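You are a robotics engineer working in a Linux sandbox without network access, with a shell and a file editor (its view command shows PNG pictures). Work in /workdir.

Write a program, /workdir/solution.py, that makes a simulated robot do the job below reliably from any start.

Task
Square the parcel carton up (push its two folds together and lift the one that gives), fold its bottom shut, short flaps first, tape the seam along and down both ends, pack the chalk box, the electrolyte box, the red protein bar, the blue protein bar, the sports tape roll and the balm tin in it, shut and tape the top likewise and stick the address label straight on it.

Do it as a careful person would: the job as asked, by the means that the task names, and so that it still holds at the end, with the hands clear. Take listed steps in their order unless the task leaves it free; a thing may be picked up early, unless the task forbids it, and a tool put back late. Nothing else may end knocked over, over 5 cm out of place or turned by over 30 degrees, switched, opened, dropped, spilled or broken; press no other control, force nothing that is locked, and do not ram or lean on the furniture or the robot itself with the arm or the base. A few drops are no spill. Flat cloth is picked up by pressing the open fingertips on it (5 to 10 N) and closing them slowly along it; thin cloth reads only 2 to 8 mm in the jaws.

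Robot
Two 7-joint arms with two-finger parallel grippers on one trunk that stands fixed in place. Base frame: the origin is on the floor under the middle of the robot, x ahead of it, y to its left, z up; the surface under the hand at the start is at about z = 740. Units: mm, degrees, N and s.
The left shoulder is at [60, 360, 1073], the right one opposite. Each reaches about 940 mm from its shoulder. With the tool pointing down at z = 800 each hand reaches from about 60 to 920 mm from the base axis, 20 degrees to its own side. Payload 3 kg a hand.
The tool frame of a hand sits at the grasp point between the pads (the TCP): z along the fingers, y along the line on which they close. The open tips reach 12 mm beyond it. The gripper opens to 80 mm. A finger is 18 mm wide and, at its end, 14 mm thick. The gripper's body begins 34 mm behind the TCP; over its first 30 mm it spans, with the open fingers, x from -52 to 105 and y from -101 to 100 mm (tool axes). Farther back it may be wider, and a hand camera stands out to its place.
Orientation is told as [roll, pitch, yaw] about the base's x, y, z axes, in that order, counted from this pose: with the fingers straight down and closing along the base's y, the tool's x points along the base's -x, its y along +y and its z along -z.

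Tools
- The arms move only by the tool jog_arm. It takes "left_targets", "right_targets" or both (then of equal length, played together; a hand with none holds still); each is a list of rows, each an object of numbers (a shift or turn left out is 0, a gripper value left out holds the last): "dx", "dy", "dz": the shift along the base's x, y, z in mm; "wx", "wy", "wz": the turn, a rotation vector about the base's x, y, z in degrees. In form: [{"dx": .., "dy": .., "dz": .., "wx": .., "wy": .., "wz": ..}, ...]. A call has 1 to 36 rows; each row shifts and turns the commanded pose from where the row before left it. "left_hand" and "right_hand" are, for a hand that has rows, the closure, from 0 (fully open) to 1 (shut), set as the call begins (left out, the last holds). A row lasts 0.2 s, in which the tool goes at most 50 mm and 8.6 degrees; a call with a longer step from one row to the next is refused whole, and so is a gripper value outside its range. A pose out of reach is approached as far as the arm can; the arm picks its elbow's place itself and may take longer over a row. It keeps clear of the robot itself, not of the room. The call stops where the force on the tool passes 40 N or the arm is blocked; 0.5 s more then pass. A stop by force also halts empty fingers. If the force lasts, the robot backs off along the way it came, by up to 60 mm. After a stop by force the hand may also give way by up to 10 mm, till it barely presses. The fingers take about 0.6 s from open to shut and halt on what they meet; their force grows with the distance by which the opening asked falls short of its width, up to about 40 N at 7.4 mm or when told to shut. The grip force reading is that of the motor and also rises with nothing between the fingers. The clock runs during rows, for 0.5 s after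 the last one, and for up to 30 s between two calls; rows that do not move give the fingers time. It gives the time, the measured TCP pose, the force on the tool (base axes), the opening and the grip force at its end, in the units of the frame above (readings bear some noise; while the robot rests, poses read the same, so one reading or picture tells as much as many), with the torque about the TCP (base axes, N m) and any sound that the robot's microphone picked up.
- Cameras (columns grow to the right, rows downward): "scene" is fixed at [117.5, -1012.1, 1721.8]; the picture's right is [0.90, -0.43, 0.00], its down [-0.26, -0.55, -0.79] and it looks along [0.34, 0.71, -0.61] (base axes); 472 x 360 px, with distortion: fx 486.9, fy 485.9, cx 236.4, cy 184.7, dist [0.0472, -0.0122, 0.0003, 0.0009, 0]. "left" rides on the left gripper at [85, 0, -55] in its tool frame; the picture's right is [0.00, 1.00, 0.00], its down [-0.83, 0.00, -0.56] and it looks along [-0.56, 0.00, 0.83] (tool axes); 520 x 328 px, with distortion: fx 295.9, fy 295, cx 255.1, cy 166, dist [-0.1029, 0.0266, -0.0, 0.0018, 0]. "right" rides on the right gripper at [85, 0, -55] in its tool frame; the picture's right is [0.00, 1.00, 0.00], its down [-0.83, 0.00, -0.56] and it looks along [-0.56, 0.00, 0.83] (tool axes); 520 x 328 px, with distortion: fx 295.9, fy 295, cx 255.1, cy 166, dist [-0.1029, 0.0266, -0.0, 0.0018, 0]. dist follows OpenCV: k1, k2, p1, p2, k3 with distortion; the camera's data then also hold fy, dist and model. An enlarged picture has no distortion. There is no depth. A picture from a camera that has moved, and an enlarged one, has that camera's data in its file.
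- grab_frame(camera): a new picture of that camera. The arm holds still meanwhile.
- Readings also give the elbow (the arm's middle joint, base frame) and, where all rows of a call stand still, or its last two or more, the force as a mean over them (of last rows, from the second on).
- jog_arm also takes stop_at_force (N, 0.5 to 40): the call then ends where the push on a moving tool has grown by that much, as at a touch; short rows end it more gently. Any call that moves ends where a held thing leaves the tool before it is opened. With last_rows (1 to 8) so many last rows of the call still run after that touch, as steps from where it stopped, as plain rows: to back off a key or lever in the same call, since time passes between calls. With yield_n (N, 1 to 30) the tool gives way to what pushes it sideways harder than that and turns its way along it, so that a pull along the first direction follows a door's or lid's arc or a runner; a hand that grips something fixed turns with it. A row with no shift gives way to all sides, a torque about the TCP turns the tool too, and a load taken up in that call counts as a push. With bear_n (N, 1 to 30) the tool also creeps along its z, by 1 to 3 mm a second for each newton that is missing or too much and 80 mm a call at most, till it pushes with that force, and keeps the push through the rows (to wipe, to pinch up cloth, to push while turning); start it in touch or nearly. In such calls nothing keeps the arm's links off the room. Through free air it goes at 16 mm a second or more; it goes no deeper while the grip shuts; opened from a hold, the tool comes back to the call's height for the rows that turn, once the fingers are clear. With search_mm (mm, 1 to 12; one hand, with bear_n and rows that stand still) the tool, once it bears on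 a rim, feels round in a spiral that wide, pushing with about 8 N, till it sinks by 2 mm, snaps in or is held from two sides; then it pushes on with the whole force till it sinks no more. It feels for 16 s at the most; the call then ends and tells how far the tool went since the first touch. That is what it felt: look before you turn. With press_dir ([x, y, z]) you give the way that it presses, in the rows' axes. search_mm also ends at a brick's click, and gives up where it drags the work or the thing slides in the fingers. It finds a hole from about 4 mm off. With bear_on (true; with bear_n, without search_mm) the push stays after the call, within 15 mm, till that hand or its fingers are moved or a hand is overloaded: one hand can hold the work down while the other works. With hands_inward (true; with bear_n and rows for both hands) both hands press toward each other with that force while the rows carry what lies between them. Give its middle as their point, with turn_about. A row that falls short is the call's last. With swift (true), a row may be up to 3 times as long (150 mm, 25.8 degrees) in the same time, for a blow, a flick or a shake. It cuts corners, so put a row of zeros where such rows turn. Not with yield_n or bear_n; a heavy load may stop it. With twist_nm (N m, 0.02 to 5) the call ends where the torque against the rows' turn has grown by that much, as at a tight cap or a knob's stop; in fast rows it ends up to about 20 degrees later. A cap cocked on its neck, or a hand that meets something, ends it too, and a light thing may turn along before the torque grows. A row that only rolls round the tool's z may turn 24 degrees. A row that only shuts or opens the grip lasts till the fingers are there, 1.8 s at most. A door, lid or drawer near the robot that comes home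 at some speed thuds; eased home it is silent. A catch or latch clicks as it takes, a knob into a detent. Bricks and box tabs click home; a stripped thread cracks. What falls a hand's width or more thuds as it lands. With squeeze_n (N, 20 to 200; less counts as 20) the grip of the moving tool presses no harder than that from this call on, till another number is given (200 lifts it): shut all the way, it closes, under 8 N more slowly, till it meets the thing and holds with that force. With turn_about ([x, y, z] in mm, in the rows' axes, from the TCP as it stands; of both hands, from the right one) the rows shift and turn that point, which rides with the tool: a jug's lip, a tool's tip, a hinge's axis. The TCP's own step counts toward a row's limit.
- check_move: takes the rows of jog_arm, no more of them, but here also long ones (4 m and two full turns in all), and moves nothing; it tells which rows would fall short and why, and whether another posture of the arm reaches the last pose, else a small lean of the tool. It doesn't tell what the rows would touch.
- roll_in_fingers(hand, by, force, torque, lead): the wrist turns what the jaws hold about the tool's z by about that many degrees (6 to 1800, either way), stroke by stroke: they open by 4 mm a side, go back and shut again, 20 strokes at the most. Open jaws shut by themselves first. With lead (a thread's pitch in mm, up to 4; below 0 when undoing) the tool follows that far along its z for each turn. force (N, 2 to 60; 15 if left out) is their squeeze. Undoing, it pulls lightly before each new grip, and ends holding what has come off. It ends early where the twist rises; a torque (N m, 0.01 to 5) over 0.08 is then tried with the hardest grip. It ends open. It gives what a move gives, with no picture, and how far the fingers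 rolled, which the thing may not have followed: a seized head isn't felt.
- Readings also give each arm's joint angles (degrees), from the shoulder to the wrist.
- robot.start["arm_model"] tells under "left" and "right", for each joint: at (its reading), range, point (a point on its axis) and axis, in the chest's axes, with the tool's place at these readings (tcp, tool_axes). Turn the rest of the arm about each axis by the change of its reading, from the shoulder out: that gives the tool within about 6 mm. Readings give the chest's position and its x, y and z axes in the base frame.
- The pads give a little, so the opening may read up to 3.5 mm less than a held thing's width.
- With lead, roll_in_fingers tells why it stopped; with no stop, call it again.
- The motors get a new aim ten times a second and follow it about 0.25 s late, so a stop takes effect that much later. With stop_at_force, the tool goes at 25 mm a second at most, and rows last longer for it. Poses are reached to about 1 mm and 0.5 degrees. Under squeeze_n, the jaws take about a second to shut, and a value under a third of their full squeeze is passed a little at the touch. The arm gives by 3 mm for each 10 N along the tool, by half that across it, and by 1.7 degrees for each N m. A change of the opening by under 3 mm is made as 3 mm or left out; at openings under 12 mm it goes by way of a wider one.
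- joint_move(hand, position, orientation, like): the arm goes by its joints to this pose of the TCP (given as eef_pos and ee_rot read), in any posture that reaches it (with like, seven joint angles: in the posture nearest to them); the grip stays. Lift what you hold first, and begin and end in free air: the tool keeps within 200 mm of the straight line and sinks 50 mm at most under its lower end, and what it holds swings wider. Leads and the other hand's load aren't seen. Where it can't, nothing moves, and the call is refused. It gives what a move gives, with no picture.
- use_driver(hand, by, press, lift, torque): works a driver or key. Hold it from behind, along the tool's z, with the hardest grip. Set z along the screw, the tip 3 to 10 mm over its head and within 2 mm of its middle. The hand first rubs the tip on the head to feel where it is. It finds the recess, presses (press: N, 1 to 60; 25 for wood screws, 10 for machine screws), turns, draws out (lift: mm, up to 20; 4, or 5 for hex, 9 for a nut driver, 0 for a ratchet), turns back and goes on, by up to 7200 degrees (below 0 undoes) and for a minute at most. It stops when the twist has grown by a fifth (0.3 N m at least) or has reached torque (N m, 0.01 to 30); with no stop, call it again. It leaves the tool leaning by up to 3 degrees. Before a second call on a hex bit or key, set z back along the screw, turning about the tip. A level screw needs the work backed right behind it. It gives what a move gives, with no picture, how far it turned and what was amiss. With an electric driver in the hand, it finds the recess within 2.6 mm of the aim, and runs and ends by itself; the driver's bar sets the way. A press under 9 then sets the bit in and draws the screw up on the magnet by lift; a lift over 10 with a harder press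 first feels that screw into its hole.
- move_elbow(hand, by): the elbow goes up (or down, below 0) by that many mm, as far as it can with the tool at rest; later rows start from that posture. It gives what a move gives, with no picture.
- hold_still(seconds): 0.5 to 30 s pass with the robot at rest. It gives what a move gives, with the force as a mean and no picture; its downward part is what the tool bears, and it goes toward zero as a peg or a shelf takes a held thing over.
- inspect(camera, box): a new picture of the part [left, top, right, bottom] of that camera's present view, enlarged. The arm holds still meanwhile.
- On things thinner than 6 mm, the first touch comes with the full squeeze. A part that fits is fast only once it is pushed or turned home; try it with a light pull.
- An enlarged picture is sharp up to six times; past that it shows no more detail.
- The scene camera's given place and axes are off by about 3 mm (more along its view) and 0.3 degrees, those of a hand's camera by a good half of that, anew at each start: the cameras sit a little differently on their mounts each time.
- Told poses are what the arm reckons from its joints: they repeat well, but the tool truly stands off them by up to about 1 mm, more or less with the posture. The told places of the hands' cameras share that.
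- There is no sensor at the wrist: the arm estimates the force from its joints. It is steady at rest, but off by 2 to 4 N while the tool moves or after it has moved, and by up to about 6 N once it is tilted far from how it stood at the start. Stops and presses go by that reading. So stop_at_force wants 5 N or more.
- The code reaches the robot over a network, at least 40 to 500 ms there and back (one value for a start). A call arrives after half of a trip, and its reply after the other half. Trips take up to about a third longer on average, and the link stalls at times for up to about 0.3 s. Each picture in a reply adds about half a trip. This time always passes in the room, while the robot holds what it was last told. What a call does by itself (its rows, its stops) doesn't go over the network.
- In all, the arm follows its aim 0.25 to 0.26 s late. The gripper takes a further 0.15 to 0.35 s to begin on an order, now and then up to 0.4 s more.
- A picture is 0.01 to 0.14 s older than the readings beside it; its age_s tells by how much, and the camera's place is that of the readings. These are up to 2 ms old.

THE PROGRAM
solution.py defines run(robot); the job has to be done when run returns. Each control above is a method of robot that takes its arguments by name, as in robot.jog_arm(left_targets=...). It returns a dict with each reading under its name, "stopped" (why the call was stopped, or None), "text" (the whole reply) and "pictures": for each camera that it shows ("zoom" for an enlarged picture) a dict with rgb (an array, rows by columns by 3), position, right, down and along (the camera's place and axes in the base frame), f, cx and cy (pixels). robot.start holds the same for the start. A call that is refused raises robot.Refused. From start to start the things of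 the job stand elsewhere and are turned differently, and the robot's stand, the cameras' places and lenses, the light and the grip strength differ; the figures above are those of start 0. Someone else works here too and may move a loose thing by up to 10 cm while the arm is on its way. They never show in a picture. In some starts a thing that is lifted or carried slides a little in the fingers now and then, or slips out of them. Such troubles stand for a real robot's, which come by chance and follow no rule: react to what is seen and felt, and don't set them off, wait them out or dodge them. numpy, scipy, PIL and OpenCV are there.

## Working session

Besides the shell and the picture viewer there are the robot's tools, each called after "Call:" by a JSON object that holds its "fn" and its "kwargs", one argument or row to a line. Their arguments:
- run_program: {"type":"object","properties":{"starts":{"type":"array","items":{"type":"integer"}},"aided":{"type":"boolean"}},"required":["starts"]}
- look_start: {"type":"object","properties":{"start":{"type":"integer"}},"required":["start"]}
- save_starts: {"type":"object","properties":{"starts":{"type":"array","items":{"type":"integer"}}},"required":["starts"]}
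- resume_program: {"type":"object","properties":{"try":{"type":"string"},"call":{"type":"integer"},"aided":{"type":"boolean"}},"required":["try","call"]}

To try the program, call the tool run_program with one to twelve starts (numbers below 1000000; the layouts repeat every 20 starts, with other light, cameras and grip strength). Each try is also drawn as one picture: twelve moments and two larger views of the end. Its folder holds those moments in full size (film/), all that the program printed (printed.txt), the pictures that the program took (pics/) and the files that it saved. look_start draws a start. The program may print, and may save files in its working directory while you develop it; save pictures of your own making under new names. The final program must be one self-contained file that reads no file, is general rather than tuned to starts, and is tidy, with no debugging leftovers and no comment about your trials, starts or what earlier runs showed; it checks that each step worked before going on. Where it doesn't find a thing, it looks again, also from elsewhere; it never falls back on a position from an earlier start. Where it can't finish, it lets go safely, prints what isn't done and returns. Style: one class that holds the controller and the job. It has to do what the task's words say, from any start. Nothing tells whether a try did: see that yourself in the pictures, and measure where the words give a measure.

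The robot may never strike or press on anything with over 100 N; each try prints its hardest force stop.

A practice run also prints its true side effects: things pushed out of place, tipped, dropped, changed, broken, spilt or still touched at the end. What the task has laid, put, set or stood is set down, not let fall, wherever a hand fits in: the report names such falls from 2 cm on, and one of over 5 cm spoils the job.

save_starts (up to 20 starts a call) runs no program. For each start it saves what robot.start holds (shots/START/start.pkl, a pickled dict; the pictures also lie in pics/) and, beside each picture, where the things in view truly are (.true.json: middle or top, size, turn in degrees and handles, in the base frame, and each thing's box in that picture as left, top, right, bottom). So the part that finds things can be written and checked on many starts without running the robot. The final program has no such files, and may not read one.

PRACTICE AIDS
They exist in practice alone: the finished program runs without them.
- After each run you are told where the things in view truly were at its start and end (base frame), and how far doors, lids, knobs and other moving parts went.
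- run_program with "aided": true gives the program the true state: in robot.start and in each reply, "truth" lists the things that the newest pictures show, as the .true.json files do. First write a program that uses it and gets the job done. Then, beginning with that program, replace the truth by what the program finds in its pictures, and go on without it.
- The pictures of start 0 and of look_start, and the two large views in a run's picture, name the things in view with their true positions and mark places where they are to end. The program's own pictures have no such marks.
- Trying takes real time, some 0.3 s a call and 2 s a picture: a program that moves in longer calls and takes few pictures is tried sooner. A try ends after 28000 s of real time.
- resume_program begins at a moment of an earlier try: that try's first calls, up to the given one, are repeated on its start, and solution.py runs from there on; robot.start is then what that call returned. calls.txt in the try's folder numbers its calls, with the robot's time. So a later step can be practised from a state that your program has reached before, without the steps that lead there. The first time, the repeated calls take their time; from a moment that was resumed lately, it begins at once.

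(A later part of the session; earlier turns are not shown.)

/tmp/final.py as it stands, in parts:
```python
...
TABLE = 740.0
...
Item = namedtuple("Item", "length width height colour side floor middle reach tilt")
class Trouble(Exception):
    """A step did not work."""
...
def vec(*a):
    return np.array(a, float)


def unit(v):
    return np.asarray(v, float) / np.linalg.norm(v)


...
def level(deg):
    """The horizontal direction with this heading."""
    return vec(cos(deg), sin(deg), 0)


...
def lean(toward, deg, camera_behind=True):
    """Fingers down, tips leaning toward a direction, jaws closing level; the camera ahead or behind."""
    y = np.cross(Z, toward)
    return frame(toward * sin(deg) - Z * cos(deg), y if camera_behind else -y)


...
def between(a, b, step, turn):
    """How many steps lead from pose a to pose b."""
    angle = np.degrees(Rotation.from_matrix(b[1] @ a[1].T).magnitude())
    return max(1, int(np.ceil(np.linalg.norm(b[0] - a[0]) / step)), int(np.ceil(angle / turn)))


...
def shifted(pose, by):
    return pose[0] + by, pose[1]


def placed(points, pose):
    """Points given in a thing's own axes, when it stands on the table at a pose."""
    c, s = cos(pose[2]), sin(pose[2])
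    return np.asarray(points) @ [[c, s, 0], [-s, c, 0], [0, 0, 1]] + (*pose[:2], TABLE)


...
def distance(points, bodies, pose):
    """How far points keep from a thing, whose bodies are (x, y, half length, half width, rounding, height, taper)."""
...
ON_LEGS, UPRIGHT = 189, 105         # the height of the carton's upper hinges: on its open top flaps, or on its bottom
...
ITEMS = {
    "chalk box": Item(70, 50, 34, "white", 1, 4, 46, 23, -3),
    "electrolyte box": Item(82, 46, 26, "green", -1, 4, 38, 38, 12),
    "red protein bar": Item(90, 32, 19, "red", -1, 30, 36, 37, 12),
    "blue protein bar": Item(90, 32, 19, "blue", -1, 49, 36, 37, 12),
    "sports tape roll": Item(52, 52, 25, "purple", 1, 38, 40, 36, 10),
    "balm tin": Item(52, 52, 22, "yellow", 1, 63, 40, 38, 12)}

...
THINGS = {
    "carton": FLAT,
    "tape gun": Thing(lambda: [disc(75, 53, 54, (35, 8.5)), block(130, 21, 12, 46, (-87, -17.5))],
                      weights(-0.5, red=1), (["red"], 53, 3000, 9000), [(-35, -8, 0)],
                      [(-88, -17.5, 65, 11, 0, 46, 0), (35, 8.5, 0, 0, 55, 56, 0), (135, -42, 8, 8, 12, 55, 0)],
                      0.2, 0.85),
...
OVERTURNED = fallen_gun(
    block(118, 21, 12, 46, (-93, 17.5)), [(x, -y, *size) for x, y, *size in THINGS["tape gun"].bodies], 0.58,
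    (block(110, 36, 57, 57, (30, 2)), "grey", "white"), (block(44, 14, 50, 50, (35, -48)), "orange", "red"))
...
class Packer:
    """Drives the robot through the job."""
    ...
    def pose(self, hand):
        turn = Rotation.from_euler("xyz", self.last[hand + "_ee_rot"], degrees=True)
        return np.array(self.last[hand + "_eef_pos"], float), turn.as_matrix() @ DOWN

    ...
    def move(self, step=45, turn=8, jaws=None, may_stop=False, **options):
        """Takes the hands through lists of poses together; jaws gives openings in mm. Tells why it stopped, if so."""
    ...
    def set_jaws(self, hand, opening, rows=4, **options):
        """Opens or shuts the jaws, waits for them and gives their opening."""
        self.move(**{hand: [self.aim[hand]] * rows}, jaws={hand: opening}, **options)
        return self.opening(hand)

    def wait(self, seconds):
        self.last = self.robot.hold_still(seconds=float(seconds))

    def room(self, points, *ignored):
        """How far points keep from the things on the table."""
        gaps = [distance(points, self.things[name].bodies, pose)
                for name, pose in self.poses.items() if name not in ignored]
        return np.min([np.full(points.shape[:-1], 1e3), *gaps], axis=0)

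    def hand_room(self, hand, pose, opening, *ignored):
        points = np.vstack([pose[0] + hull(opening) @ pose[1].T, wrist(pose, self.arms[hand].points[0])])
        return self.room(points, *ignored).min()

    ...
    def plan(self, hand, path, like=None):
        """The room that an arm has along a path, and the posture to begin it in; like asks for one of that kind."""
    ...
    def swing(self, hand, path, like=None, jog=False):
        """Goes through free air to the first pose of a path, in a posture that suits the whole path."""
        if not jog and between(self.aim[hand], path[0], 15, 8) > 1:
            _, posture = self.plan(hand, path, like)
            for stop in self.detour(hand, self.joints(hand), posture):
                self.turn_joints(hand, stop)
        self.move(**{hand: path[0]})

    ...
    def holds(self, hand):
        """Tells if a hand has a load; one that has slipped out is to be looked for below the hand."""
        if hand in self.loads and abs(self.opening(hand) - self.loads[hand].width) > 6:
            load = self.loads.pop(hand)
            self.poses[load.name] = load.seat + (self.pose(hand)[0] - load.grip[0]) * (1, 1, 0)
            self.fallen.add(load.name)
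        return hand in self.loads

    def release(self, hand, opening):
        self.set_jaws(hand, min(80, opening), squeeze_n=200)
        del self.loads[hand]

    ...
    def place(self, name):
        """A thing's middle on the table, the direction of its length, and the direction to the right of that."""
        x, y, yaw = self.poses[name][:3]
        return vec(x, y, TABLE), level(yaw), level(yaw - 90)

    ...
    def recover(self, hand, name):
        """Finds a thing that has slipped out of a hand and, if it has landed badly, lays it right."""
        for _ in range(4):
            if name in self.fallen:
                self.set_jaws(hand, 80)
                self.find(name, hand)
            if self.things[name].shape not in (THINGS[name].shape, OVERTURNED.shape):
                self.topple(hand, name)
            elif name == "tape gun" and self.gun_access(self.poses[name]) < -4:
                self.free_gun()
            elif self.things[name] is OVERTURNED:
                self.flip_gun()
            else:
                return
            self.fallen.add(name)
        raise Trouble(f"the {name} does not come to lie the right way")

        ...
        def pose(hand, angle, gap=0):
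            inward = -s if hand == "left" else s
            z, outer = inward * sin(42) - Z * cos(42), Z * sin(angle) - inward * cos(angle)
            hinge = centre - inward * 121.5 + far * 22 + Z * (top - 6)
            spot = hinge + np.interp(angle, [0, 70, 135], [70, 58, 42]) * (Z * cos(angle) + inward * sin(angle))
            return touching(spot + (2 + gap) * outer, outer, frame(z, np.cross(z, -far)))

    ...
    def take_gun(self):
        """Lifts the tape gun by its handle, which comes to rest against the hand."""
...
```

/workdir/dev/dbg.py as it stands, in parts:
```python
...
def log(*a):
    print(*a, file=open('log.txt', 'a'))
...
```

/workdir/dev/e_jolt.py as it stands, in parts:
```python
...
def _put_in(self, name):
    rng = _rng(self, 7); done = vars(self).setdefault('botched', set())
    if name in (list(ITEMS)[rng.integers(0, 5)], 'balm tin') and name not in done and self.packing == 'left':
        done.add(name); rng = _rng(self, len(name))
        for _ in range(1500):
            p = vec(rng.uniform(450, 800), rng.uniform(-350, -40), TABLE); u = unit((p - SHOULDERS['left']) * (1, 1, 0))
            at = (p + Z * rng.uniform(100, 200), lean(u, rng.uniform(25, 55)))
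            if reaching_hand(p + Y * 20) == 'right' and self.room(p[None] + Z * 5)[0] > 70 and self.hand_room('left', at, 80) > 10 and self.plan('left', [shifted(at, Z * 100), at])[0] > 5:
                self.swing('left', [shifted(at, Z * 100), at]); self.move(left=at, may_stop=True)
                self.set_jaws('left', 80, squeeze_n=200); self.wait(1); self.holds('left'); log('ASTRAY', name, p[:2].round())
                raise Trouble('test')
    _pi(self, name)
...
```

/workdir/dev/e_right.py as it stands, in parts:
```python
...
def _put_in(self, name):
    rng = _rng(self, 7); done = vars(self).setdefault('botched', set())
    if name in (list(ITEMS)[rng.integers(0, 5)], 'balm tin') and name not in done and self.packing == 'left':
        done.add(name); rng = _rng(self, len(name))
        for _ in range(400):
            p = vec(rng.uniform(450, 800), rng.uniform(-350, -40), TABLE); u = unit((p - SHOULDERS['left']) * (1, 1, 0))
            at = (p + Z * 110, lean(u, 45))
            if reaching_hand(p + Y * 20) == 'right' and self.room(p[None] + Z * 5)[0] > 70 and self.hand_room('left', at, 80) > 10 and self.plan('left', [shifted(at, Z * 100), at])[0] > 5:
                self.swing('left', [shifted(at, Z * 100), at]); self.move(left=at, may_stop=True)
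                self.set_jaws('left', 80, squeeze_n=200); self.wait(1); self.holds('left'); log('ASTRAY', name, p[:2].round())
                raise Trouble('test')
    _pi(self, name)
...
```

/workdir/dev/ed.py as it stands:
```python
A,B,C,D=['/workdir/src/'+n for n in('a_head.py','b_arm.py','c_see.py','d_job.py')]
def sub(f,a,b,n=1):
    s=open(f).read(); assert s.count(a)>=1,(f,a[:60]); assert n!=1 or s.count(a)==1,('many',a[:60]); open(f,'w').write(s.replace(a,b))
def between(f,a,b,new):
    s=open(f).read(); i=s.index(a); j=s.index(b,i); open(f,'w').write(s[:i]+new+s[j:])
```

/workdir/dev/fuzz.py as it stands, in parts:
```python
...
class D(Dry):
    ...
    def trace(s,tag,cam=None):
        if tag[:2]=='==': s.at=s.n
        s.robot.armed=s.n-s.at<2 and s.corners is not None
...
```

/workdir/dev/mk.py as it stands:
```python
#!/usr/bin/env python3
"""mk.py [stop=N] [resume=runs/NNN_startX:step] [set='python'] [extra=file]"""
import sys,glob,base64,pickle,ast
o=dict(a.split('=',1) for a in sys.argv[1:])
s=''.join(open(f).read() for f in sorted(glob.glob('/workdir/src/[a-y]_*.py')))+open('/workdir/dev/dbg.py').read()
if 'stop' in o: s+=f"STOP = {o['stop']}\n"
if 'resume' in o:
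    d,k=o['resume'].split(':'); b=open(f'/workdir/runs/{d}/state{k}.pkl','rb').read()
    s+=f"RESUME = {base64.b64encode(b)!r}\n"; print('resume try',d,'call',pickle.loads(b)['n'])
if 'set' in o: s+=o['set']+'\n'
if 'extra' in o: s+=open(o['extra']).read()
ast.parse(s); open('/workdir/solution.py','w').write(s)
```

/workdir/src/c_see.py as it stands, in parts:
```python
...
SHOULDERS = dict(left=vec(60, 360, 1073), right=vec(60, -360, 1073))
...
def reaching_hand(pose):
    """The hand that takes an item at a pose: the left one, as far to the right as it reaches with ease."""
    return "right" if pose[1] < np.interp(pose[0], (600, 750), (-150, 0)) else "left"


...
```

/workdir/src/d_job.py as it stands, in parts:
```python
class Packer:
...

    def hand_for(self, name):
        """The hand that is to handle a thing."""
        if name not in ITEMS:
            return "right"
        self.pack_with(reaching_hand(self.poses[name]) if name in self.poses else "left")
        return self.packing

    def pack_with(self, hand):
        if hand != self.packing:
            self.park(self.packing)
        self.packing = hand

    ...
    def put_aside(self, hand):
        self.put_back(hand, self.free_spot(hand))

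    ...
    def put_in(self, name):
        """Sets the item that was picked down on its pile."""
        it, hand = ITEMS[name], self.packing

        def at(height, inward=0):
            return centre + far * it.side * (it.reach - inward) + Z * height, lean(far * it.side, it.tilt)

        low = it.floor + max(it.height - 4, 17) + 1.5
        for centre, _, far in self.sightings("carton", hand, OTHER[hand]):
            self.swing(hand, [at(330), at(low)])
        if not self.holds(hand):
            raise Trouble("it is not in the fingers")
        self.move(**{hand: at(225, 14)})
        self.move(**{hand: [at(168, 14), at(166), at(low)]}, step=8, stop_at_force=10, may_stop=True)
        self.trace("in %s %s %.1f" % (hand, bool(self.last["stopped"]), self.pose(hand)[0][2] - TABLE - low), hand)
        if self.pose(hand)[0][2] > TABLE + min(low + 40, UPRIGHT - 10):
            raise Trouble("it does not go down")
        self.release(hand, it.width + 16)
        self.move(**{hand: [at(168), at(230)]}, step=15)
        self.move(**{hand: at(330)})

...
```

```bash
cd /workdir && cat > /tmp/e1.py <<'E'
exec(open('/workdir/dev/ed.py').read())
sub(C,'''Item(52, 52, 25, "purple", 1, 38, 40, 36, 10)''','''Item(52, 52, 25, "purple", 1, 38, 38, 34, 10)''')
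sub(C,'''Item(52, 52, 22, "yellow", 1, 63, 40, 38, 12)''','''Item(52, 52, 22, "yellow", 1, 63, 38, 36, 12)''')
between(D,'''        self.move(**{hand: [at(168, 14), at(166), at(low)]}''','''        self.release(hand, it.width + 16)''',
'''        for way in ([at(168, 14), at(166), at(low)], *[[at(166), at(166, k), at(low, k)] for k in (5, -5)]):
            self.move(**{hand: way}, step=8, stop_at_force=10, may_stop=True)
            self.trace("in %s %s %.1f" % (hand, bool(self.last["stopped"]), self.pose(hand)[0][2] - TABLE - low), hand)
            if self.pose(hand)[0][2] < TABLE + min(low + 40, UPRIGHT - 10):
                break
        else:
            raise Trouble("it does not go down")
''')
sub(D,'''        """Sets the item that was picked down on its pile."""''','''        """Sets the item that was picked down on its pile; where the hand meets a flap, it tries a little to each side."""''')
sub(D,'''            if self.things[name].shape not in (THINGS[name].shape, OVERTURNED.shape):
                if not self.make_way''','''            if name in ITEMS and self.lies_at_gun(name):
                self.move_gun_off()
            elif self.things[name].shape not in (THINGS[name].shape, OVERTURNED.shape):
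                if not self.make_way''')
sub(D,'''    def hand_for(self, name):''','''    def lies_at_gun(self, name):
        return distance(self.place(name)[0], self.things["tape gun"].bodies, self.poses["tape gun"]) < 45

    def move_gun_off(self):
        if self.gun_home is None:
            self.gun_home = self.poses["tape gun"]
        self.pack_with("right")
        self.take_gun()
        self.put_aside("right")

    def hand_for(self, name):''')
E
python3 /tmp/e1.py && python3 dev/final.py /tmp/chk.py
cat > dev/e_gun.py <<'E'

def _rng(self, k): return np.random.default_rng(int(self.robot.start['pictures']['left']['rgb'].astype(np.int64).sum()) + 1000 * int(k))
_pi = Packer.put_in
def _put_in(self, name):
    done = vars(self).setdefault('botched', set()); hand = self.packing
    if name == list(ITEMS)[_rng(self, 7).integers(2, 6)] and (name, hand) not in done and (name, 'right') not in done:
        done.add((name, hand)); rng = _rng(self, len(name) + len(done))
        for _ in range(3000):
            if hand == 'left':
                p = vec(rng.uniform(550, 780), rng.uniform(-350, -40), TABLE); u = unit((p - SHOULDERS['left']) * (1, 1, 0))
                at = (p + Z * 70, lean(u, 35)); ok = reaching_hand(p + Y * 20) == 'right' and self.room(p[None] + Z * 5)[0] > 70
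            else:
                p = placed((rng.uniform(-150, 150), rng.uniform(-110, 110), 0), self.poses['tape gun']); at = (p + Z * 80, lean(level(rng.uniform(-60, 60)), 5))
                ok = 22 < distance(p, THINGS['tape gun'].bodies, self.poses['tape gun']) < 40 and self.room(p[None] + Z * 5, 'tape gun')[0] > 40 and p[0] > self.corners[0, 0] + 80
            if ok and self.hand_room(hand, at, 80) > 5 and self.plan(hand, [shifted(at, Z * 100), at])[0] > 5:
                self.swing(hand, [shifted(at, Z * 100), at]); self.move(**{hand: at}, may_stop=True)
                self.set_jaws(hand, 80, squeeze_n=200); self.wait(1); self.holds(hand); log('ASTRAY', hand, name, p[:2].round())
                raise Trouble('test')
    _pi(self, name)
Packer.put_in = _put_in
E
grep -n "MAXT" dev/*.py | head -5; python3 dev/mk.py set='MAXT=12' extra=dev/e_gun.py; python3 dev/fuzz.py 1 2 3 4 5 6
```

```text
long 1846 122 """Sets the item that was picked down on its pile; where the hand meet
1939 lines
dev/dbg.py:7:MAXT = 4; PICS = True; JOINTS = (); STOP = None; RESUME = None; TORQUE = ()
dev/dbg.py:105:    if self.troubles > MAXT: raise Stop
1 troubles 10 unclear 1 The parcel is packed, taped and labelled. |  cpu22
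2 troubles 7 unclear 2 The parcel is packed, taped and labelled. |  cpu18
3 troubles 10 unclear 4 The parcel is packed, taped and labelled. |  cpu22
4 troubles 6 unclear 3 The parcel is packed, taped and labelled. |  cpu22
5 troubles 9 unclear 3 The parcel is packed, taped and labelled. |  cpu18
6 troubles 10 unclear 4 The parcel is packed, taped and labelled. |  cpu46
```

```bash
cd /workdir && python3 - <<'E'
exec(open('/workdir/dev/ed.py').read())
sub(D,'''"""Sets the item that was picked down on its pile; where the hand meets a flap, it tries a little to each side."""''','''"""Sets the picked item down on its pile; where the hand meets a flap, it tries a little to each side."""''')
E
python3 dev/mk.py set='MAXT=12' extra=dev/e_gun.py; cat dev/sum.sh
```

```text
#!/bin/bash
# sum.sh RUN : the gist of each start's log
cd /workdir/runs
for d in $1_start*; do echo "== $d $(tail -1 $d/log.txt) $(grep '^==' $d/log.txt | tail -1 | cut -c1-40)"
grep -E "ASTRAY| way |reseated|again|FAIL|TROUBLE|STOPPED|refused|swing-?[0-9]| plan |Traceback|Error|^[0-9]+ end q|aside [a-z]" $d/log.txt | sed -E "s/ #[0-9]+ t[0-9]+ .* L \[.*//; s/; the commanded.*//; s/_(move|tj)2:[0-9]+ //" | cut -c1-${2:-170} | head -${3:-12}
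grep -E "inside" $d/log.txt | sed -E "s/ +inside ([a-z]+)[a-z ]* / \1 /; s/'true', //" | tr -d ',' | tr '\n' ';' | cut -c1-400; echo
done
```

Call:
{"fn": "run_program", "kwargs": {
  "starts": [228,230,232,235,237,241,243,246],
  "aided": true
}}

```text
start 228: the program ran to its end; ended at 1218 s after 662 calls; force stops 0; side effects: none; picture: runs/108_start228/film.png
truly, at the start (base frame, mm): parcel carton middle [661.0, 30.0, 742.0], turned -117.0 degrees; chalk box middle [561.0, 460.0, 757.0], turned -175.0 degrees; parcel carton inside top [621.0, 50.0, 828.0], turned -117.0 degrees; electrolyte box middle [722.0, 309.0, 753.0], turned 175.0 degrees; red protein bar middle [549.0, 341.0, 749.0], turned 23.0 degrees; blue protein bar middle [822.0, 171.0, 749.0], turned -81.0 degrees; sports tape roll middle [732.0, 475.0, 752.0], turned 108.0 degrees; balm tin middle [500.0, 251.0, 751.0], turned -15.0 degrees; address label middle [794.0, -465.0, 815.0], turned -93.0 degrees; parcel carton back wall middle [584.0, -121.0, 752.0], turned to 178.0 degrees (shut 90.0, open 0.0); parcel carton back bottom flap middle [500.0, -79.0, 752.0], turned to 0.0 degrees (shut 90.0, open 0.0); parcel carton right wall middle [568.0, -153.0, 745.0], turned to 2.0 degrees (shut 90.0, open 0.0); parcel carton right bottom flap middle [488.0, -112.0, 745.0], turned to -0.0 degrees (shut 90.0, open 0.0); parcel carton back top flap middle [667.0, -164.0, 752.0], turned to 0.0 degrees (shut 90.0, open 0.0); parcel carton right top flap middle [648.0, -193.0, 745.0], turned to -0.0 degrees (shut 90.0, open 0.0); parcel carton front bottom flap middle [577.0, 73.0, 742.0], turned to 0.0 degrees (shut 90.0, open 0.0)
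truly, at the end (base frame, mm): parcel carton middle [662.0, -7.0, 792.0], turned -62.0 degrees; address label middle [546.0, -67.0, 845.0], turned 27.0 degrees
truly, parts that move: parcel carton back wall turns from 90 (shut) to 0 (open) degrees: 178 at the start, 47.4 to 178 on the way, 90.1 at the end; parcel carton back bottom flap turns from 90 (shut) to 0 (open) degrees: 0 at the start, -2.1 to 90.3 on the way, 90 at the end; parcel carton right wall turns from 90 (shut) to 0 (open) degrees: 2 at the start, 2 to 132.6 on the way, 89.9 at the end; parcel carton right bottom flap turns from 90 (shut) to 0 (open) degrees: -0 at the start, -0 to 120.1 on the way, 89.7 at the end; parcel carton back top flap turns from 90 (shut) to 0 (open) degrees: 0 at the start, -3.2 to 90.3 on the way, 90.2 at the end; parcel carton right top flap turns from 90 (shut) to 0 (open) degrees: -0 at the start, -0 to 120.1 on the way, 89.9 at the end; parcel carton front bottom flap turns from 90 (shut) to 0 (open) degrees: 0 at the start, -1.5 to 90.3 on the way, 90 at the end; parcel carton left wall turns from 90 (shut) to 0 (open) degrees: 2 at the start, 2 to 132.6 on the way, 89.9 at the end
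The parcel is packed, taped and labelled.

start 230: the program ran to its end; ended at 1378 s after 707 calls; force stops 0; side effects: none; picture: runs/108_start230/film.png
truly, at the start (base frame, mm): parcel carton middle [588.0, 15.0, 742.0], turned -90.0 degrees; chalk box middle [784.0, 39.0, 757.0], turned 159.0 degrees; parcel carton inside top [543.0, 15.0, 828.0], turned -90.0 degrees; electrolyte box middle [683.0, 218.0, 753.0], turned -129.0 degrees; red protein bar middle [449.0, 349.0, 749.0], turned 103.0 degrees; blue protein bar middle [548.0, 220.0, 749.0], turned -94.0 degrees; sports tape roll middle [573.0, 413.0, 752.0], turned -169.0 degrees; balm tin middle [742.0, 323.0, 751.0], turned -67.0 degrees; address label middle [663.0, -515.0, 815.0], turned -90.0 degrees; parcel carton back wall middle [588.0, -155.0, 752.0], turned to 178.0 degrees (shut 90.0, open 0.0); parcel carton back top flap middle [682.0, -155.0, 752.0], turned to 0.0 degrees (shut 90.0, open 0.0); parcel carton right wall middle [588.0, -190.0, 745.0], turned to 2.0 degrees (shut 90.0, open 0.0); parcel carton back bottom flap middle [494.0, -155.0, 752.0], turned to 0.0 degrees (shut 90.0, open 0.0); parcel carton right bottom flap middle [498.0, -190.0, 745.0], turned to -0.0 degrees (shut 90.0, open 0.0); parcel carton front top flap middle [682.0, 15.0, 742.0], turned to 0.0 degrees (shut 90.0, open 0.0); parcel carton left wall middle [588.0, 50.0, 749.0], turned to 2.0 degrees (shut 90.0, open 0.0)
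truly, at the end (base frame, mm): parcel carton middle [619.0, -10.0, 792.0], turned -62.0 degrees; address label middle [504.0, -71.0, 845.0], turned 28.0 degrees
truly, parts that move: parcel carton back wall turns from 90 (shut) to 0 (open) degrees: 178 at the start, 47.3 to 178 on the way, 90.1 at the end; parcel carton back top flap turns from 90 (shut) to 0 (open) degrees: 0 at the start, -2.8 to 90.3 on the way, 90.2 at the end; parcel carton right wall turns from 90 (shut) to 0 (open) degrees: 2 at the start, 2 to 132.7 on the way, 89.9 at the end; parcel carton back bottom flap turns from 90 (shut) to 0 (open) degrees: 0 at the start, -2.3 to 90.3 on the way, 90 at the end; parcel carton right bottom flap turns from 90 (shut) to 0 (open) degrees: -0 at the start, -0 to 118.7 on the way, 89.7 at the end; parcel carton front top flap turns from 90 (shut) to 0 (open) degrees: 0 at the start, -1.5 to 90.3 on the way, 90.2 at the end; parcel carton left wall turns from 90 (shut) to 0 (open) degrees: 2 at the start, 2 to 90 on the way, 89.9 at the end; parcel carton left top flap turns from 90 (shut) to 0 (open) degrees: 0 at the start, 0 to 120 on the way, 89.9 at the end
Trouble in trying to make room: the hand has no room at the chalk box
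Trouble in trying to tape the bottom: stopped in row 4 (right hand): the held thing left the tool; the commanded pose is now the measured one
The parcel is packed, taped and labelled.

start 232: the program ran to its end; ended at 1184 s after 643 calls; force stops 0; side effects: none; picture: runs/108_start232/film.png
truly, at the start (base frame, mm): parcel carton middle [588.0, 37.0, 742.0], turned -81.0 degrees; chalk box middle [737.0, 275.0, 757.0], turned -23.0 degrees; parcel carton inside top [544.0, 30.0, 828.0], turned -81.0 degrees; electrolyte box middle [505.0, 341.0, 753.0], turned -173.0 degrees; red protein bar middle [508.0, 217.0, 749.0], turned 21.0 degrees; blue protein bar middle [616.0, 245.0, 749.0], turned -115.0 degrees; sports tape roll middle [565.0, 428.0, 752.0], turned -73.0 degrees; balm tin middle [877.0, 270.0, 751.0], turned 40.0 degrees; address label middle [777.0, -461.0, 815.0], turned -122.0 degrees; red tape gun middle [682.0, -299.0, 769.0], turned 4.0 degrees; parcel carton back wall middle [616.0, -131.0, 752.0], turned to 178.0 degrees (shut 90.0, open 0.0); parcel carton right wall middle [622.0, -165.0, 745.0], turned to 2.0 degrees (shut 90.0, open 0.0); parcel carton back top flap middle [708.0, -115.0, 752.0], turned to 0.0 degrees (shut 90.0, open 0.0); parcel carton right bottom flap middle [533.0, -180.0, 745.0], turned to -0.0 degrees (shut 90.0, open 0.0); parcel carton back bottom flap middle [523.0, -146.0, 752.0], turned to 0.0 degrees (shut 90.0, open 0.0); parcel carton left bottom flap middle [493.0, 57.0, 749.0], turned to 0.0 degrees (shut 90.0, open 0.0)
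truly, at the end (base frame, mm): parcel carton middle [667.0, 17.0, 792.0], turned -62.0 degrees; address label middle [551.0, -46.0, 845.0], turned 28.0 degrees
truly, parts that move: parcel carton back wall turns from 90 (shut) to 0 (open) degrees: 178 at the start, 47.3 to 178 on the way, 90.1 at the end; parcel carton right wall turns from 90 (shut) to 0 (open) degrees: 2 at the start, 2 to 132.7 on the way, 89.9 at the end; parcel carton back top flap turns from 90 (shut) to 0 (open) degrees: 0 at the start, -3.1 to 90.3 on the way, 90.2 at the end; parcel carton right bottom flap turns from 90 (shut) to 0 (open) degrees: -0 at the start, -0 to 120.5 on the way, 89.7 at the end; parcel carton back bottom flap turns from 90 (shut) to 0 (open) degrees: 0 at the start, -1.9 to 90.3 on the way, 90 at the end; parcel carton left bottom flap turns from 90 (shut) to 0 (open) degrees: 0 at the start, -0.1 to 120.2 on the way, 89.7 at the end; parcel carton left wall turns from 90 (shut) to 0 (open) degrees: 2 at the start, 2 to 132.7 on the way, 89.9 at the end; parcel carton front bottom flap turns from 90 (shut) to 0 (open) degrees: 0 at the start, -2.1 to 90.3 on the way, 90 at the end
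The parcel is packed, taped and labelled.

start 235: the program ran to its end; ended at 1462 s after 662 calls; force stops 0; side effects: none; picture: runs/108_start235/film.png
truly, at the start (base frame, mm): parcel carton middle [551.0, -26.0, 742.0], turned -58.0 degrees; chalk box middle [803.0, 107.0, 757.0], turned -80.0 degrees; parcel carton inside top [513.0, -50.0, 828.0], turned -58.0 degrees; electrolyte box middle [591.0, 251.0, 753.0], turned 12.0 degrees; red protein bar middle [687.0, 169.0, 749.0], turned -88.0 degrees; blue protein bar middle [665.0, 428.0, 749.0], turned -173.0 degrees; sports tape roll middle [441.0, 266.0, 752.0], turned 55.0 degrees; balm tin middle [491.0, 371.0, 751.0], turned 150.0 degrees; address label middle [545.0, -510.0, 815.0], turned -111.0 degrees; parcel carton back bottom flap middle [561.0, -220.0, 752.0], turned to 0.0 degrees (shut 90.0, open 0.0); parcel carton back wall middle [641.0, -171.0, 752.0], turned to 178.0 degrees (shut 90.0, open 0.0); parcel carton right bottom flap middle [583.0, -248.0, 745.0], turned to -0.0 degrees (shut 90.0, open 0.0); parcel carton left top flap middle [609.0, 51.0, 749.0], turned to 0.0 degrees (shut 90.0, open 0.0); red tape gun middle [673.0, -353.0, 769.0], turned 3.0 degrees; parcel carton front top flap middle [631.0, 23.0, 742.0], turned to 0.0 degrees (shut 90.0, open 0.0); parcel carton back top flap middle [720.0, -122.0, 752.0], turned to 0.0 degrees (shut 90.0, open 0.0)
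truly, at the end (base frame, mm): parcel carton middle [615.0, -6.0, 792.0], turned -62.0 degrees; address label middle [499.0, -68.0, 845.0], turned 30.0 degrees
truly, parts that move: parcel carton back bottom flap turns from 90 (shut) to 0 (open) degrees: 0 at the start, -2.5 to 90.3 on the way, 90 at the end; parcel carton back wall turns from 90 (shut) to 0 (open) degrees: 178 at the start, 47.6 to 178 on the way, 90.2 at the end; parcel carton right bottom flap turns from 90 (shut) to 0 (open) degrees: -0 at the start, -0 to 119.9 on the way, 89.7 at the end; parcel carton left top flap turns from 90 (shut) to 0 (open) degrees: 0 at the start, 0 to 120 on the way, 89.9 at the end; parcel carton front top flap turns from 90 (shut) to 0 (open) degrees: 0 at the start, -2.2 to 90.3 on the way, 90.2 at the end; parcel carton back top flap turns from 90 (shut) to 0 (open) degrees: 0 at the start, -3 to 90.3 on the way, 90.2 at the end; parcel carton left wall turns from 90 (shut) to 0 (open) degrees: 2 at the start, 2 to 132.4 on the way, 89.8 at the end; parcel carton left bottom flap turns from 90 (shut) to 0 (open) degrees: 0 at the start, 0 to 120.1 on the way, 89.7 at the end
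The parcel is packed, taped and labelled.

start 237: the program ran to its end; ended at 1353 s after 746 calls; force stops 0; side effects: none; picture: runs/108_start237/film.png
truly, at the start (base frame, mm): parcel carton middle [537.0, 99.0, 742.0], turned -93.0 degrees; chalk box middle [700.0, 521.0, 757.0], turned 96.0 degrees; parcel carton inside top [492.0, 101.0, 828.0], turned -93.0 degrees; electrolyte box middle [640.0, 416.0, 753.0], turned 168.0 degrees; red protein bar middle [500.0, 342.0, 749.0], turned -165.0 degrees; blue protein bar middle [442.0, 434.0, 749.0], turned -62.0 degrees; sports tape roll middle [656.0, 265.0, 752.0], turned -57.0 degrees; balm tin middle [532.0, 481.0, 751.0], turned 86.0 degrees; address label middle [645.0, -463.0, 815.0], turned -73.0 degrees; parcel carton back wall middle [527.0, -71.0, 752.0], turned to 178.0 degrees (shut 90.0, open 0.0); parcel carton back bottom flap middle [433.0, -65.0, 752.0], turned to 0.0 degrees (shut 90.0, open 0.0); parcel carton right wall middle [525.0, -106.0, 745.0], turned to 2.0 degrees (shut 90.0, open 0.0); parcel carton back top flap middle [620.0, -76.0, 752.0], turned to 0.0 degrees (shut 90.0, open 0.0); parcel carton right bottom flap middle [435.0, -101.0, 745.0], turned to -0.0 degrees (shut 90.0, open 0.0); parcel carton right top flap middle [614.0, -111.0, 745.0], turned to -0.0 degrees (shut 90.0, open 0.0); parcel carton left wall middle [539.0, 134.0, 749.0], turned to 2.0 degrees (shut 90.0, open 0.0)
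truly, at the end (base frame, mm): parcel carton middle [617.0, 15.0, 792.0], turned -61.0 degrees; address label middle [503.0, -50.0, 845.0], turned 29.0 degrees
truly, parts that move: parcel carton back wall turns from 90 (shut) to 0 (open) degrees: 178 at the start, 47.2 to 178 on the way, 90.1 at the end; parcel carton back bottom flap turns from 90 (shut) to 0 (open) degrees: 0 at the start, -2.2 to 90.3 on the way, 90 at the end; parcel carton right wall turns from 90 (shut) to 0 (open) degrees: 2 at the start, 2 to 132.8 on the way, 89.9 at the end; parcel carton back top flap turns from 90 (shut) to 0 (open) degrees: 0 at the start, -3.2 to 90.3 on the way, 90.2 at the end; parcel carton right bottom flap turns from 90 (shut) to 0 (open) degrees: -0 at the start, -0.3 to 120.2 on the way, 89.7 at the end; parcel carton right top flap turns from 90 (shut) to 0 (open) degrees: -0 at the start, -0 to 120.2 on the way, 89.9 at the end; parcel carton left wall turns from 90 (shut) to 0 (open) degrees: 2 at the start, 2 to 132.8 on the way, 89.9 at the end; parcel carton left top flap turns from 90 (shut) to 0 (open) degrees: 0 at the start, 0 to 119.6 on the way, 89.9 at the end
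Trouble in trying to pack the blue protein bar: test
Trouble in trying to pack the blue protein bar: test
The parcel is packed, taped and labelled.

start 241: the program ran to its end; ended at 1256 s after 715 calls; force stops 0; side effects: none; picture: runs/108_start241/film.png
truly, at the start (base frame, mm): parcel carton middle [546.0, 3.0, 742.0], turned -90.0 degrees; chalk box middle [511.0, 180.0, 757.0], turned -9.0 degrees; parcel carton inside top [501.0, 3.0, 828.0], turned -90.0 degrees; electrolyte box middle [708.0, 193.0, 753.0], turned 92.0 degrees; red protein bar middle [404.0, 189.0, 749.0], turned 68.0 degrees; blue protein bar middle [753.0, 55.0, 749.0], turned 24.0 degrees; sports tape roll middle [513.0, 303.0, 752.0], turned 113.0 degrees; balm tin middle [510.0, 398.0, 751.0], turned 117.0 degrees; address label middle [661.0, -542.0, 815.0], turned -101.0 degrees; parcel carton back wall middle [545.0, -167.0, 752.0], turned to 178.0 degrees (shut 90.0, open 0.0); parcel carton back bottom flap middle [451.0, -166.0, 752.0], turned to 0.0 degrees (shut 90.0, open 0.0); parcel carton right wall middle [545.0, -202.0, 745.0], turned to 2.0 degrees (shut 90.0, open 0.0); parcel carton right bottom flap middle [455.0, -202.0, 745.0], turned to -0.0 degrees (shut 90.0, open 0.0); parcel carton back top flap middle [639.0, -167.0, 752.0], turned to 0.0 degrees (shut 90.0, open 0.0); red tape gun middle [530.0, -363.0, 769.0], turned -13.0 degrees; parcel carton front bottom flap middle [452.0, 3.0, 742.0], turned to 0.0 degrees (shut 90.0, open 0.0)
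truly, at the end (base frame, mm): parcel carton middle [604.0, -13.0, 792.0], turned -61.0 degrees; address label middle [488.0, -76.0, 845.0], turned 29.0 degrees
truly, parts that move: parcel carton back wall turns from 90 (shut) to 0 (open) degrees: 178 at the start, 46.9 to 178 on the way, 90.4 at the end; parcel carton back bottom flap turns from 90 (shut) to 0 (open) degrees: 0 at the start, -2.4 to 90.3 on the way, 90 at the end; parcel carton right wall turns from 90 (shut) to 0 (open) degrees: 2 at the start, 2 to 133.1 on the way, 89.6 at the end; parcel carton right bottom flap turns from 90 (shut) to 0 (open) degrees: -0 at the start, -0 to 120.2 on the way, 89.7 at the end; parcel carton back top flap turns from 90 (shut) to 0 (open) degrees: 0 at the start, -3.2 to 90.3 on the way, 90.2 at the end; parcel carton front bottom flap turns from 90 (shut) to 0 (open) degrees: 0 at the start, -2.2 to 90.3 on the way, 90 at the end; parcel carton left bottom flap turns from 90 (shut) to 0 (open) degrees: 0 at the start, -0.1 to 120.2 on the way, 89.7 at the end; parcel carton left wall turns from 90 (shut) to 0 (open) degrees: 2 at the start, 2 to 133.1 on the way, 89.6 at the end
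Trouble in trying to pack the chalk box: stopped in row 1 (left hand): the held thing left the tool; the commanded pose is now the measured one
The parcel is packed, taped and labelled.

start 243: the program ran to its end; ended at 1377 s after 661 calls; force stops 0; side effects: none; picture: runs/108_start243/film.png
truly, at the start (base frame, mm): parcel carton middle [602.0, 20.0, 742.0], turned -81.0 degrees; chalk box middle [758.0, 235.0, 757.0], turned 157.0 degrees; parcel carton inside top [558.0, 13.0, 828.0], turned -81.0 degrees; electrolyte box middle [404.0, 171.0, 753.0], turned -87.0 degrees; red protein bar middle [363.0, 53.0, 749.0], turned -101.0 degrees; blue protein bar middle [512.0, 212.0, 749.0], turned 79.0 degrees; sports tape roll middle [477.0, 374.0, 752.0], turned 87.0 degrees; balm tin middle [560.0, 391.0, 751.0], turned 105.0 degrees; address label middle [640.0, -514.0, 815.0], turned -85.0 degrees; parcel carton back wall middle [628.0, -148.0, 752.0], turned to 178.0 degrees (shut 90.0, open 0.0); parcel carton back top flap middle [721.0, -134.0, 752.0], turned to 0.0 degrees (shut 90.0, open 0.0); parcel carton back bottom flap middle [535.0, -162.0, 752.0], turned to 0.0 degrees (shut 90.0, open 0.0); leaflet middle [878.0, -144.0, 873.0], turned -84.0 degrees; red tape gun middle [586.0, -333.0, 769.0], turned -7.0 degrees; parcel carton front top flap middle [695.0, 34.0, 742.0], turned to 0.0 degrees (shut 90.0, open 0.0); parcel carton left wall middle [596.0, 55.0, 749.0], turned to 2.0 degrees (shut 90.0, open 0.0)
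truly, at the end (base frame, mm): parcel carton middle [614.0, -5.0, 792.0], turned -62.0 degrees; address label middle [498.0, -65.0, 845.0], turned 28.0 degrees
truly, parts that move: parcel carton back wall turns from 90 (shut) to 0 (open) degrees: 178 at the start, 47.2 to 178 on the way, 90.1 at the end; parcel carton back top flap turns from 90 (shut) to 0 (open) degrees: 0 at the start, -2.1 to 90.3 on the way, 90.2 at the end; parcel carton back bottom flap turns from 90 (shut) to 0 (open) degrees: 0 at the start, -2.7 to 90.3 on the way, 90 at the end; parcel carton front top flap turns from 90 (shut) to 0 (open) degrees: 0 at the start, -1.5 to 90.3 on the way, 90.2 at the end; parcel carton left wall turns from 90 (shut) to 0 (open) degrees: 2 at the start, 2 to 132.8 on the way, 89.9 at the end; parcel carton left bottom flap turns from 90 (shut) to 0 (open) degrees: 0 at the start, -0.6 to 120.1 on the way, 89.7 at the end; parcel carton front bottom flap turns from 90 (shut) to 0 (open) degrees: 0 at the start, -2.1 to 90.3 on the way, 90 at the end; parcel carton left top flap turns from 90 (shut) to 0 (open) degrees: 0 at the start, 0 to 120.2 on the way, 89.9 at the end
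The parcel is packed, taped and labelled.

start 246: the program ran to its end; ended at 1331 s after 697 calls; force stops 0; side effects: none; picture: runs/108_start246/film.png
truly, at the start (base frame, mm): parcel carton middle [438.0, 65.0, 742.0], turned -90.0 degrees; chalk box middle [661.0, 186.0, 757.0], turned 110.0 degrees; parcel carton inside top [393.0, 65.0, 828.0], turned -90.0 degrees; electrolyte box middle [588.0, 417.0, 753.0], turned 66.0 degrees; red protein bar middle [304.0, 367.0, 749.0], turned 71.0 degrees; blue protein bar middle [439.0, 227.0, 749.0], turned 19.0 degrees; sports tape roll middle [598.0, 275.0, 752.0], turned 23.0 degrees; balm tin middle [440.0, 392.0, 751.0], turned -114.0 degrees; leaflet middle [807.0, -25.0, 873.0], turned -90.0 degrees; parcel carton back top flap middle [532.0, -105.0, 752.0], turned to 0.0 degrees (shut 90.0, open 0.0); parcel carton front top flap middle [532.0, 65.0, 742.0], turned to 0.0 degrees (shut 90.0, open 0.0); parcel carton left top flap middle [528.0, 100.0, 749.0], turned to 0.0 degrees (shut 90.0, open 0.0); parcel carton left wall middle [438.0, 100.0, 749.0], turned to 2.0 degrees (shut 90.0, open 0.0); parcel carton back wall middle [438.0, -105.0, 752.0], turned to 178.0 degrees (shut 90.0, open 0.0); parcel carton left bottom flap middle [348.0, 100.0, 749.0], turned to 0.0 degrees (shut 90.0, open 0.0); parcel carton front bottom flap middle [344.0, 65.0, 742.0], turned to 0.0 degrees (shut 90.0, open 0.0)
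truly, at the end (base frame, mm): parcel carton middle [555.0, -7.0, 792.0], turned -63.0 degrees; address label middle [440.0, -66.0, 845.0], turned 28.0 degrees
truly, parts that move: parcel carton back top flap turns from 90 (shut) to 0 (open) degrees: 0 at the start, -2 to 90.3 on the way, 90.2 at the end; parcel carton front top flap turns from 90 (shut) to 0 (open) degrees: 0 at the start, -1.9 to 90.3 on the way, 90.2 at the end; parcel carton left top flap turns from 90 (shut) to 0 (open) degrees: 0 at the start, 0 to 120.5 on the way, 90 at the end; parcel carton left wall turns from 90 (shut) to 0 (open) degrees: 2 at the start, 2 to 132.1 on the way, 89.9 at the end; parcel carton back wall turns from 90 (shut) to 0 (open) degrees: 178 at the start, 47.9 to 178 on the way, 90.1 at the end; parcel carton left bottom flap turns from 90 (shut) to 0 (open) degrees: 0 at the start, -0.1 to 121 on the way, 89.7 at the end; parcel carton front bottom flap turns from 90 (shut) to 0 (open) degrees: 0 at the start, -2.9 to 90.3 on the way, 90 at the end; parcel carton right top flap turns from 90 (shut) to 0 (open) degrees: -0 at the start, -0 to 119.8 on the way, 90 at the end
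The parcel is packed, taped and labelled.
```

```bash
cd /workdir; dev/sum.sh 108 150 10; grep -n "ASTRAY left" -A42 runs/108_start237/log.txt | cut -c1-170 | grep -v "^[0-9]*-     left\|^[0-9]*-     right"
```

```text
== 108_start228 end t1216 cpu 51 == put the tape gun back step 18 #662 t1
79   see chalk box q0.75 [560, 458, 184] err -0.8 -1.5 -0.7 FAIL
80   see chalk box q0.75 [561, 459, 185] err -0.3 -1.1 -0.4 FAIL
      plan left room 6 [ 602.  -33. 1070.]
      plan left room 4 [ 551.  -63. 1070.]
98   see balm tin q0.64 [503, 249, 0]  FAIL
108 rake [-57. -57.   0.] merit 28 plan 12 lean 90 cam 78
119   see sports tape roll q0.18 [720, 477, -1] err 44.4 -1.7 -19.0 FAIL
120   see sports tape roll q0.00 [674, 478, 0] err -1.5 -1.4 -18.3 FAIL
      plan left room -17 [483.  49. 950.]
176 end q0.97 s 2.0 far -46.0 turn -0.3
84 chalk 0.0529 (0 45 21 0 0);95 electrolyte 0.0270 (0 -39 17 0 0);104 red 0.0513 (0 -38 39 0 0);115 blue 0.0337 (-1 -37 58 0 0);127 sports 0.0593 (0 39 50 22 0);135 balm 0.0865 (-1 29 76 -14 6);

== 108_start230 end t1375 cpu 48 == put the tape gun back step 18 #707 t1
TROUBLE make_room:1195 set_aside:1202 pick:1827 approach:988 Trouble('the hand has no room at the chalk box')
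   STOPPED #210 jog_arm stopped in row 4 (right hand): the held thing left the tool
TROUBLE seal:1504 take_gun:1617 lift:866 Trouble('stopped in row 4 (right hand): the held thing left the tool
55 again
      plan left room 5 [ 557.  -39. 1070.]
      plan left room 2 [ 502.  -66. 1070.]
      plan left room 7 [ 502.  -66. 1070.]
      plan right room 7 [ 651. -270. 1081.]
      plan left room -18 [439.  44. 950.]
179 end q0.97 s 2.6 far -46.4 turn -0.3
93 chalk 0.0603 (0 47 21 0 0);103 electrolyte 0.0168 (0 -39 17 0 0);113 red 0.0456 (0 -38 39 0 0);122 blue 0.0194 (-1 -37 58 0 0);130 sports 0.0617 (0 39 50 14 0);138 balm 0.0846 (0 31 74 22 0);

== 108_start232 end t1182 cpu 41 == put the tape gun back step 18 #643 t1
      plan left room 5 [ 606.  -13. 1070.]
      plan left room 3 [ 551.  -40. 1070.]
      plan left room 3 [879. 268. 888.]
      plan left room -17 [489.  70. 950.]
170 end q0.98 s -0.4 far -47.3 turn 0.2
84 chalk 0.0623 (1 45 21 1 0);95 electrolyte 0.0225 (0 -38 17 0 0);104 red 0.0416 (0 -40 39 0 0);113 blue 0.0209 (-1 -37 58 0 0);121 sports 0.0625 (0 39 50 17 0);129 balm 0.0854 (0 29 74 42 0);

== 108_start235 end t1458 cpu 44 == put the tape gun back step 18 #662 t1
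21 aside red protein bar [580. 360.  92.]
      plan left room 5 [ 553.  -34. 1070.]
95   see balm tin q0.21 [501, 369, 0]  FAIL
      plan left room 3 [ 498.  -61. 1070.]
104   see balm tin q0.34 [495, 369, 0]  FAIL
115   see balm tin q0.00 [494, 369, 1]  FAIL
      plan right room 7 [ 650. -265. 1081.]
      plan left room -17 [435.  46. 950.]
179 end q0.96 s 1.3 far -47.6 turn 1.1
90 chalk 0.0605 (0 45 21 0 0);101 electrolyte 0.0225 (0 -39 17 0 0);112 red 0.0467 (0 -37 39 0 0);121 blue 0.0296 (0 -38 58 0 0);130 sports 0.0600 (0 40 50 -33 0);138 balm 0.0867 (0 33 74 -30 0);

== 108_start237 end t1352 cpu 65 == put the tape gun back step 18 #746 t1
18 aside tape gun [ 500. -380.  -53.]
82   see balm tin q0.20 [549, 485, 0]  FAIL
      plan left room 5 [ 557.  -17. 1070.]
      plan left room 4 [ 504.  -46. 1070.]
ASTRAY left blue protein bar [ 555. -318.]
TROUBLE pack:1775 Trouble('test')
ASTRAY right blue protein bar [ 489. -273.]
TROUBLE pack:1775 Trouble('test')
131 rake [155.  41.   0.] merit 25 plan 24 lean 180 cam -37
      plan right room 7 [ 655. -246. 1081.]
88 chalk 0.0542 (0 46 21 0 0);99 electrolyte 0.0265 (0 -39 17 0 0);110 red 0.0492 (0 -39 39 0 0);120 blue 0.0000 (-275 -120 9 0 0);127 blue 0.0000 (-211 -146 9 -10 0);138 blue 0.0320 (0 -36 58 0 0);146 sports 0.0603 (-1 38 50 39 0);154 balm 0.0845 (0 31 74 -3 0);

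== 108_start241 end t1255 cpu 50 == put the tape gun back step 18 #715 t1
21 aside chalk box [600. 380. -10.]
28 aside blue protein bar [580. 240.  24.]
   refused joint_move it found no way there; nothing moved
   STOPPED #350 jog_arm stopped in row 1 (left hand): the held thing left the tool
TROUBLE pack:1769 pick:1833 lift:866 Trouble('stopped in row 1 (left hand): the held thing left the tool
      plan left room 5 [ 541.  -40. 1070.]
      plan left room 1 [ 488.  -69. 1070.]
      plan right room 7 [ 639. -273. 1081.]
      plan left room -18 [425.  39. 950.]
195 end q0.97 s 2.2 far -47.8 turn 0.1
109 chalk 0.0622 (0 46 21 0 0);118 electrolyte 0.0201 (0 -38 17 0 0);127 red 0.0447 (0 -38 39 0 0);137 blue 0.0259 (0 -38 58 0 0);146 sports 0.0600 (0 40 50 23 0);154 balm 0.0846 (0 32 74 25 0);

== 108_start243 end t1374 cpu 42 == put the tape gun back step 18 #661 t1
20 aside red protein bar [600. 300.  79.]
      plan left room 5 [ 552.  -33. 1070.]
      plan left room 3 [ 499.  -61. 1070.]
      plan right room 7 [ 643. -267. 1081.]
      plan left room -18 [436.  50. 950.]
178 end q0.97 s 2.1 far -46.3 turn -0.1
90 chalk 0.0603 (0 46 21 0 0);99 electrolyte 0.0254 (0 -38 17 0 0);110 red 0.0467 (0 -37 39 0 0);120 blue 0.0306 (0 -38 58 0 0);129 sports 0.0608 (0 39 50 1 0);137 balm 0.0860 (-1 32 74 14 0);

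== 108_start246 end t1330 cpu 69 == put the tape gun back step 18 #697 t1
18 aside tape gun [ 700. -340.    3.]
      plan left room 4 [ 497.  -35. 1070.]
91   see balm tin q0.22 [441, 397, 1]  FAIL
      plan left room 4 [ 444.  -63. 1070.]
      plan left room 6 [342. 335. 896.]
113 rake [120.   0.   0.] merit 32 plan 10 lean -180 cam 49
      plan right room 7 [ 585. -269. 1081.]
      plan right room 8 [ 503. -312.  969.]
      plan left room -18 [380.  48. 950.]
188 end q0.98 s 0.2 far -44.7 turn 1.0
87 chalk 0.0662 (0 44 21 0 0);99 electrolyte 0.0305 (0 -38 17 0 0);122 red 0.0544 (0 -37 39 0 0);131 blue 0.0345 (0 -39 58 0 0);139 sports 0.0605 (0 37 50 23 0);147 balm 0.0896 (0 30 74 -24 0);

121:ASTRAY left blue protein bar [ 555. -318.]
122-TROUBLE pack:1775 Trouble('test')
123-119 trouble #409 t750 [615, 14, 792] -62.0 90  L [-1,1,0] o80.0 m33 R [-1,1,-1] o49.0 m41
126-120   inside blue protein bar 0.0000 ('true', -275, -120, 9, 0, 0)
127-      forms 0.86 0.67 ([564.0, -326.0, 749.0], -62.0, 0)
128-121   see blue protein bar q0.86 [564, -324, 118] err -0.4 2.1 -0.3 
129-122   see blue protein bar q0.84 [564, -324, 118] err 0.1 2.4 0.1 
130-123   see blue protein bar q0.96 [564, -324, 118] err -0.4 2.2 0.1 
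131-124   see blue protein bar q0.93 [565, -326, 119] err 1.2 -0.2 0.5 
132-125 room right 1 #436 t792  L [1,2,-1] o80.0 m41 R [0,0,0] o58.0 m30
133-ASTRAY right blue protein bar [ 489. -273.]
134-TROUBLE pack:1775 Trouble('test')
135-126 trouble #448 t812 [615, 14, 792] -62.0 90  L [-1,1,0] o80.0 m41 R [0,2,-1] o80.0 m23
138-127   inside blue protein bar 0.0000 ('true', -211, -146, 9, -10, 0)
139-      forms 0.86 0.62 ([511.0, -282.0, 749.0], 108.0, 0)
140-128   see blue protein bar q0.86 [511, -281, 108] err 0.5 1.0 0.4 
141-129   see blue protein bar q0.87 [512, -281, 108] err 0.6 1.1 0.3 
142-130   see blue protein bar q0.92 [513, -284, 108] err 1.9 -2.3 0.1 
143-131 rake [155.  41.   0.] merit 25 plan 24 lean 180 cam -37 #476 t866  L [0,2,-1] o80.0 m41 R [-2,0,0] o14.2 m30
144-132   see blue protein bar q0.85 [657, -243, 105] err 0.4 0.3 0.2 
145-133   see blue protein bar q0.94 [658, -246, 105] err 0.8 -3.2 -0.1 
146-134   see blue protein bar q0.89 [657, -245, 105] err 0.4 -1.7 0.1 
147-135 room right 17 #491 t898  L [0,1,-1] o80.0 m41 R [1,0,1] o58.4 m35
148-136   see OPEN105 q0.96 [540, -29, 118, 0, 2, 1, 5] err 1.6 -1.9 -0.2 
149-137 in right False -0.4 #505 t923 [615, 14, 792] -62.0 90  L [0,1,0] o80.0 m41 R [-1,1,0] o31.6 m36
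150-138   inside blue protein bar 0.0320 ('true', 0, -36, 58, 0, 0)
151-== pack the sports tape roll step 12 #513 t938
152-140   see sports tape roll q0.80 [656, 266, 0] err -0.3 1.0 -32.8 
153-141   see sports tape roll q0.86 [654, 265, 0] err -1.6 0.3 -33.3 
154-142   see sports tape roll q0.87 [654, 265, -5] err -1.7 0.5 -37.5 
155-143 room left 48 #523 t952  L [1,1,0] o80.0 m50 R [1,1,1] o47.6 m41
156-144   see OPEN105 q0.96 [546, -27, 120, 0, 2, 1, 5] err 8.4 -0.1 2.2 
157-145 in left False 0.9 #535 t975 [615, 14, 792] -62.0 90  L [0,1,-1] o51.0 m19 R [0,1,0] o47.6 m41
158-146   inside sports tape roll 0.0603 ('true', -1, 38, 50, 39, 0)
159-== pack the balm tin step 13 #541 t984
160-148   see balm tin q0.94 [532, 482, 0] err 0.3 0.9 3.8 
161-149   see balm tin q0.90 [533, 480, 0] err 1.4 -0.7 3.9 
162-150   see balm tin q0.84 [538, 480, 0] err 5.8 -0.7 4.2 
163-151 room left 97 #551 t1000  L [0,1,0] o78.0 m28 R [0,0,-1] o47.6 m41
```

```bash
cd /workdir && python3 - <<'E'
s=open('dev/e_gun.py').read()
s=s.replace("rng.uniform(550, 780)","rng.uniform(450, 800)").replace("at = (p + Z * 70, lean(u, 35))","at = (p + Z * 110, lean(u, 45))")
s=s.replace("ok = 22 < distance(p, THINGS['tape gun'].bodies, self.poses['tape gun']) < 40","ok = ITEMS[name].width / 2 + 1 < distance(p, THINGS['tape gun'].bodies, self.poses['tape gun']) < ITEMS[name].width / 2 + 10")
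s=s.replace("at = (p + Z * 80, lean(level(rng.uniform(-60, 60)), 5))","at = (p + Z * 70, lean(level(self.poses['tape gun'][2]), 12))")
s=s.replace("integers(2, 6)","integers(3, 6)")
open('dev/e_gun.py','w').write(s)
E
python3 dev/mk.py set='MAXT=12' extra=dev/e_gun.py
```

```text
(no output)
```

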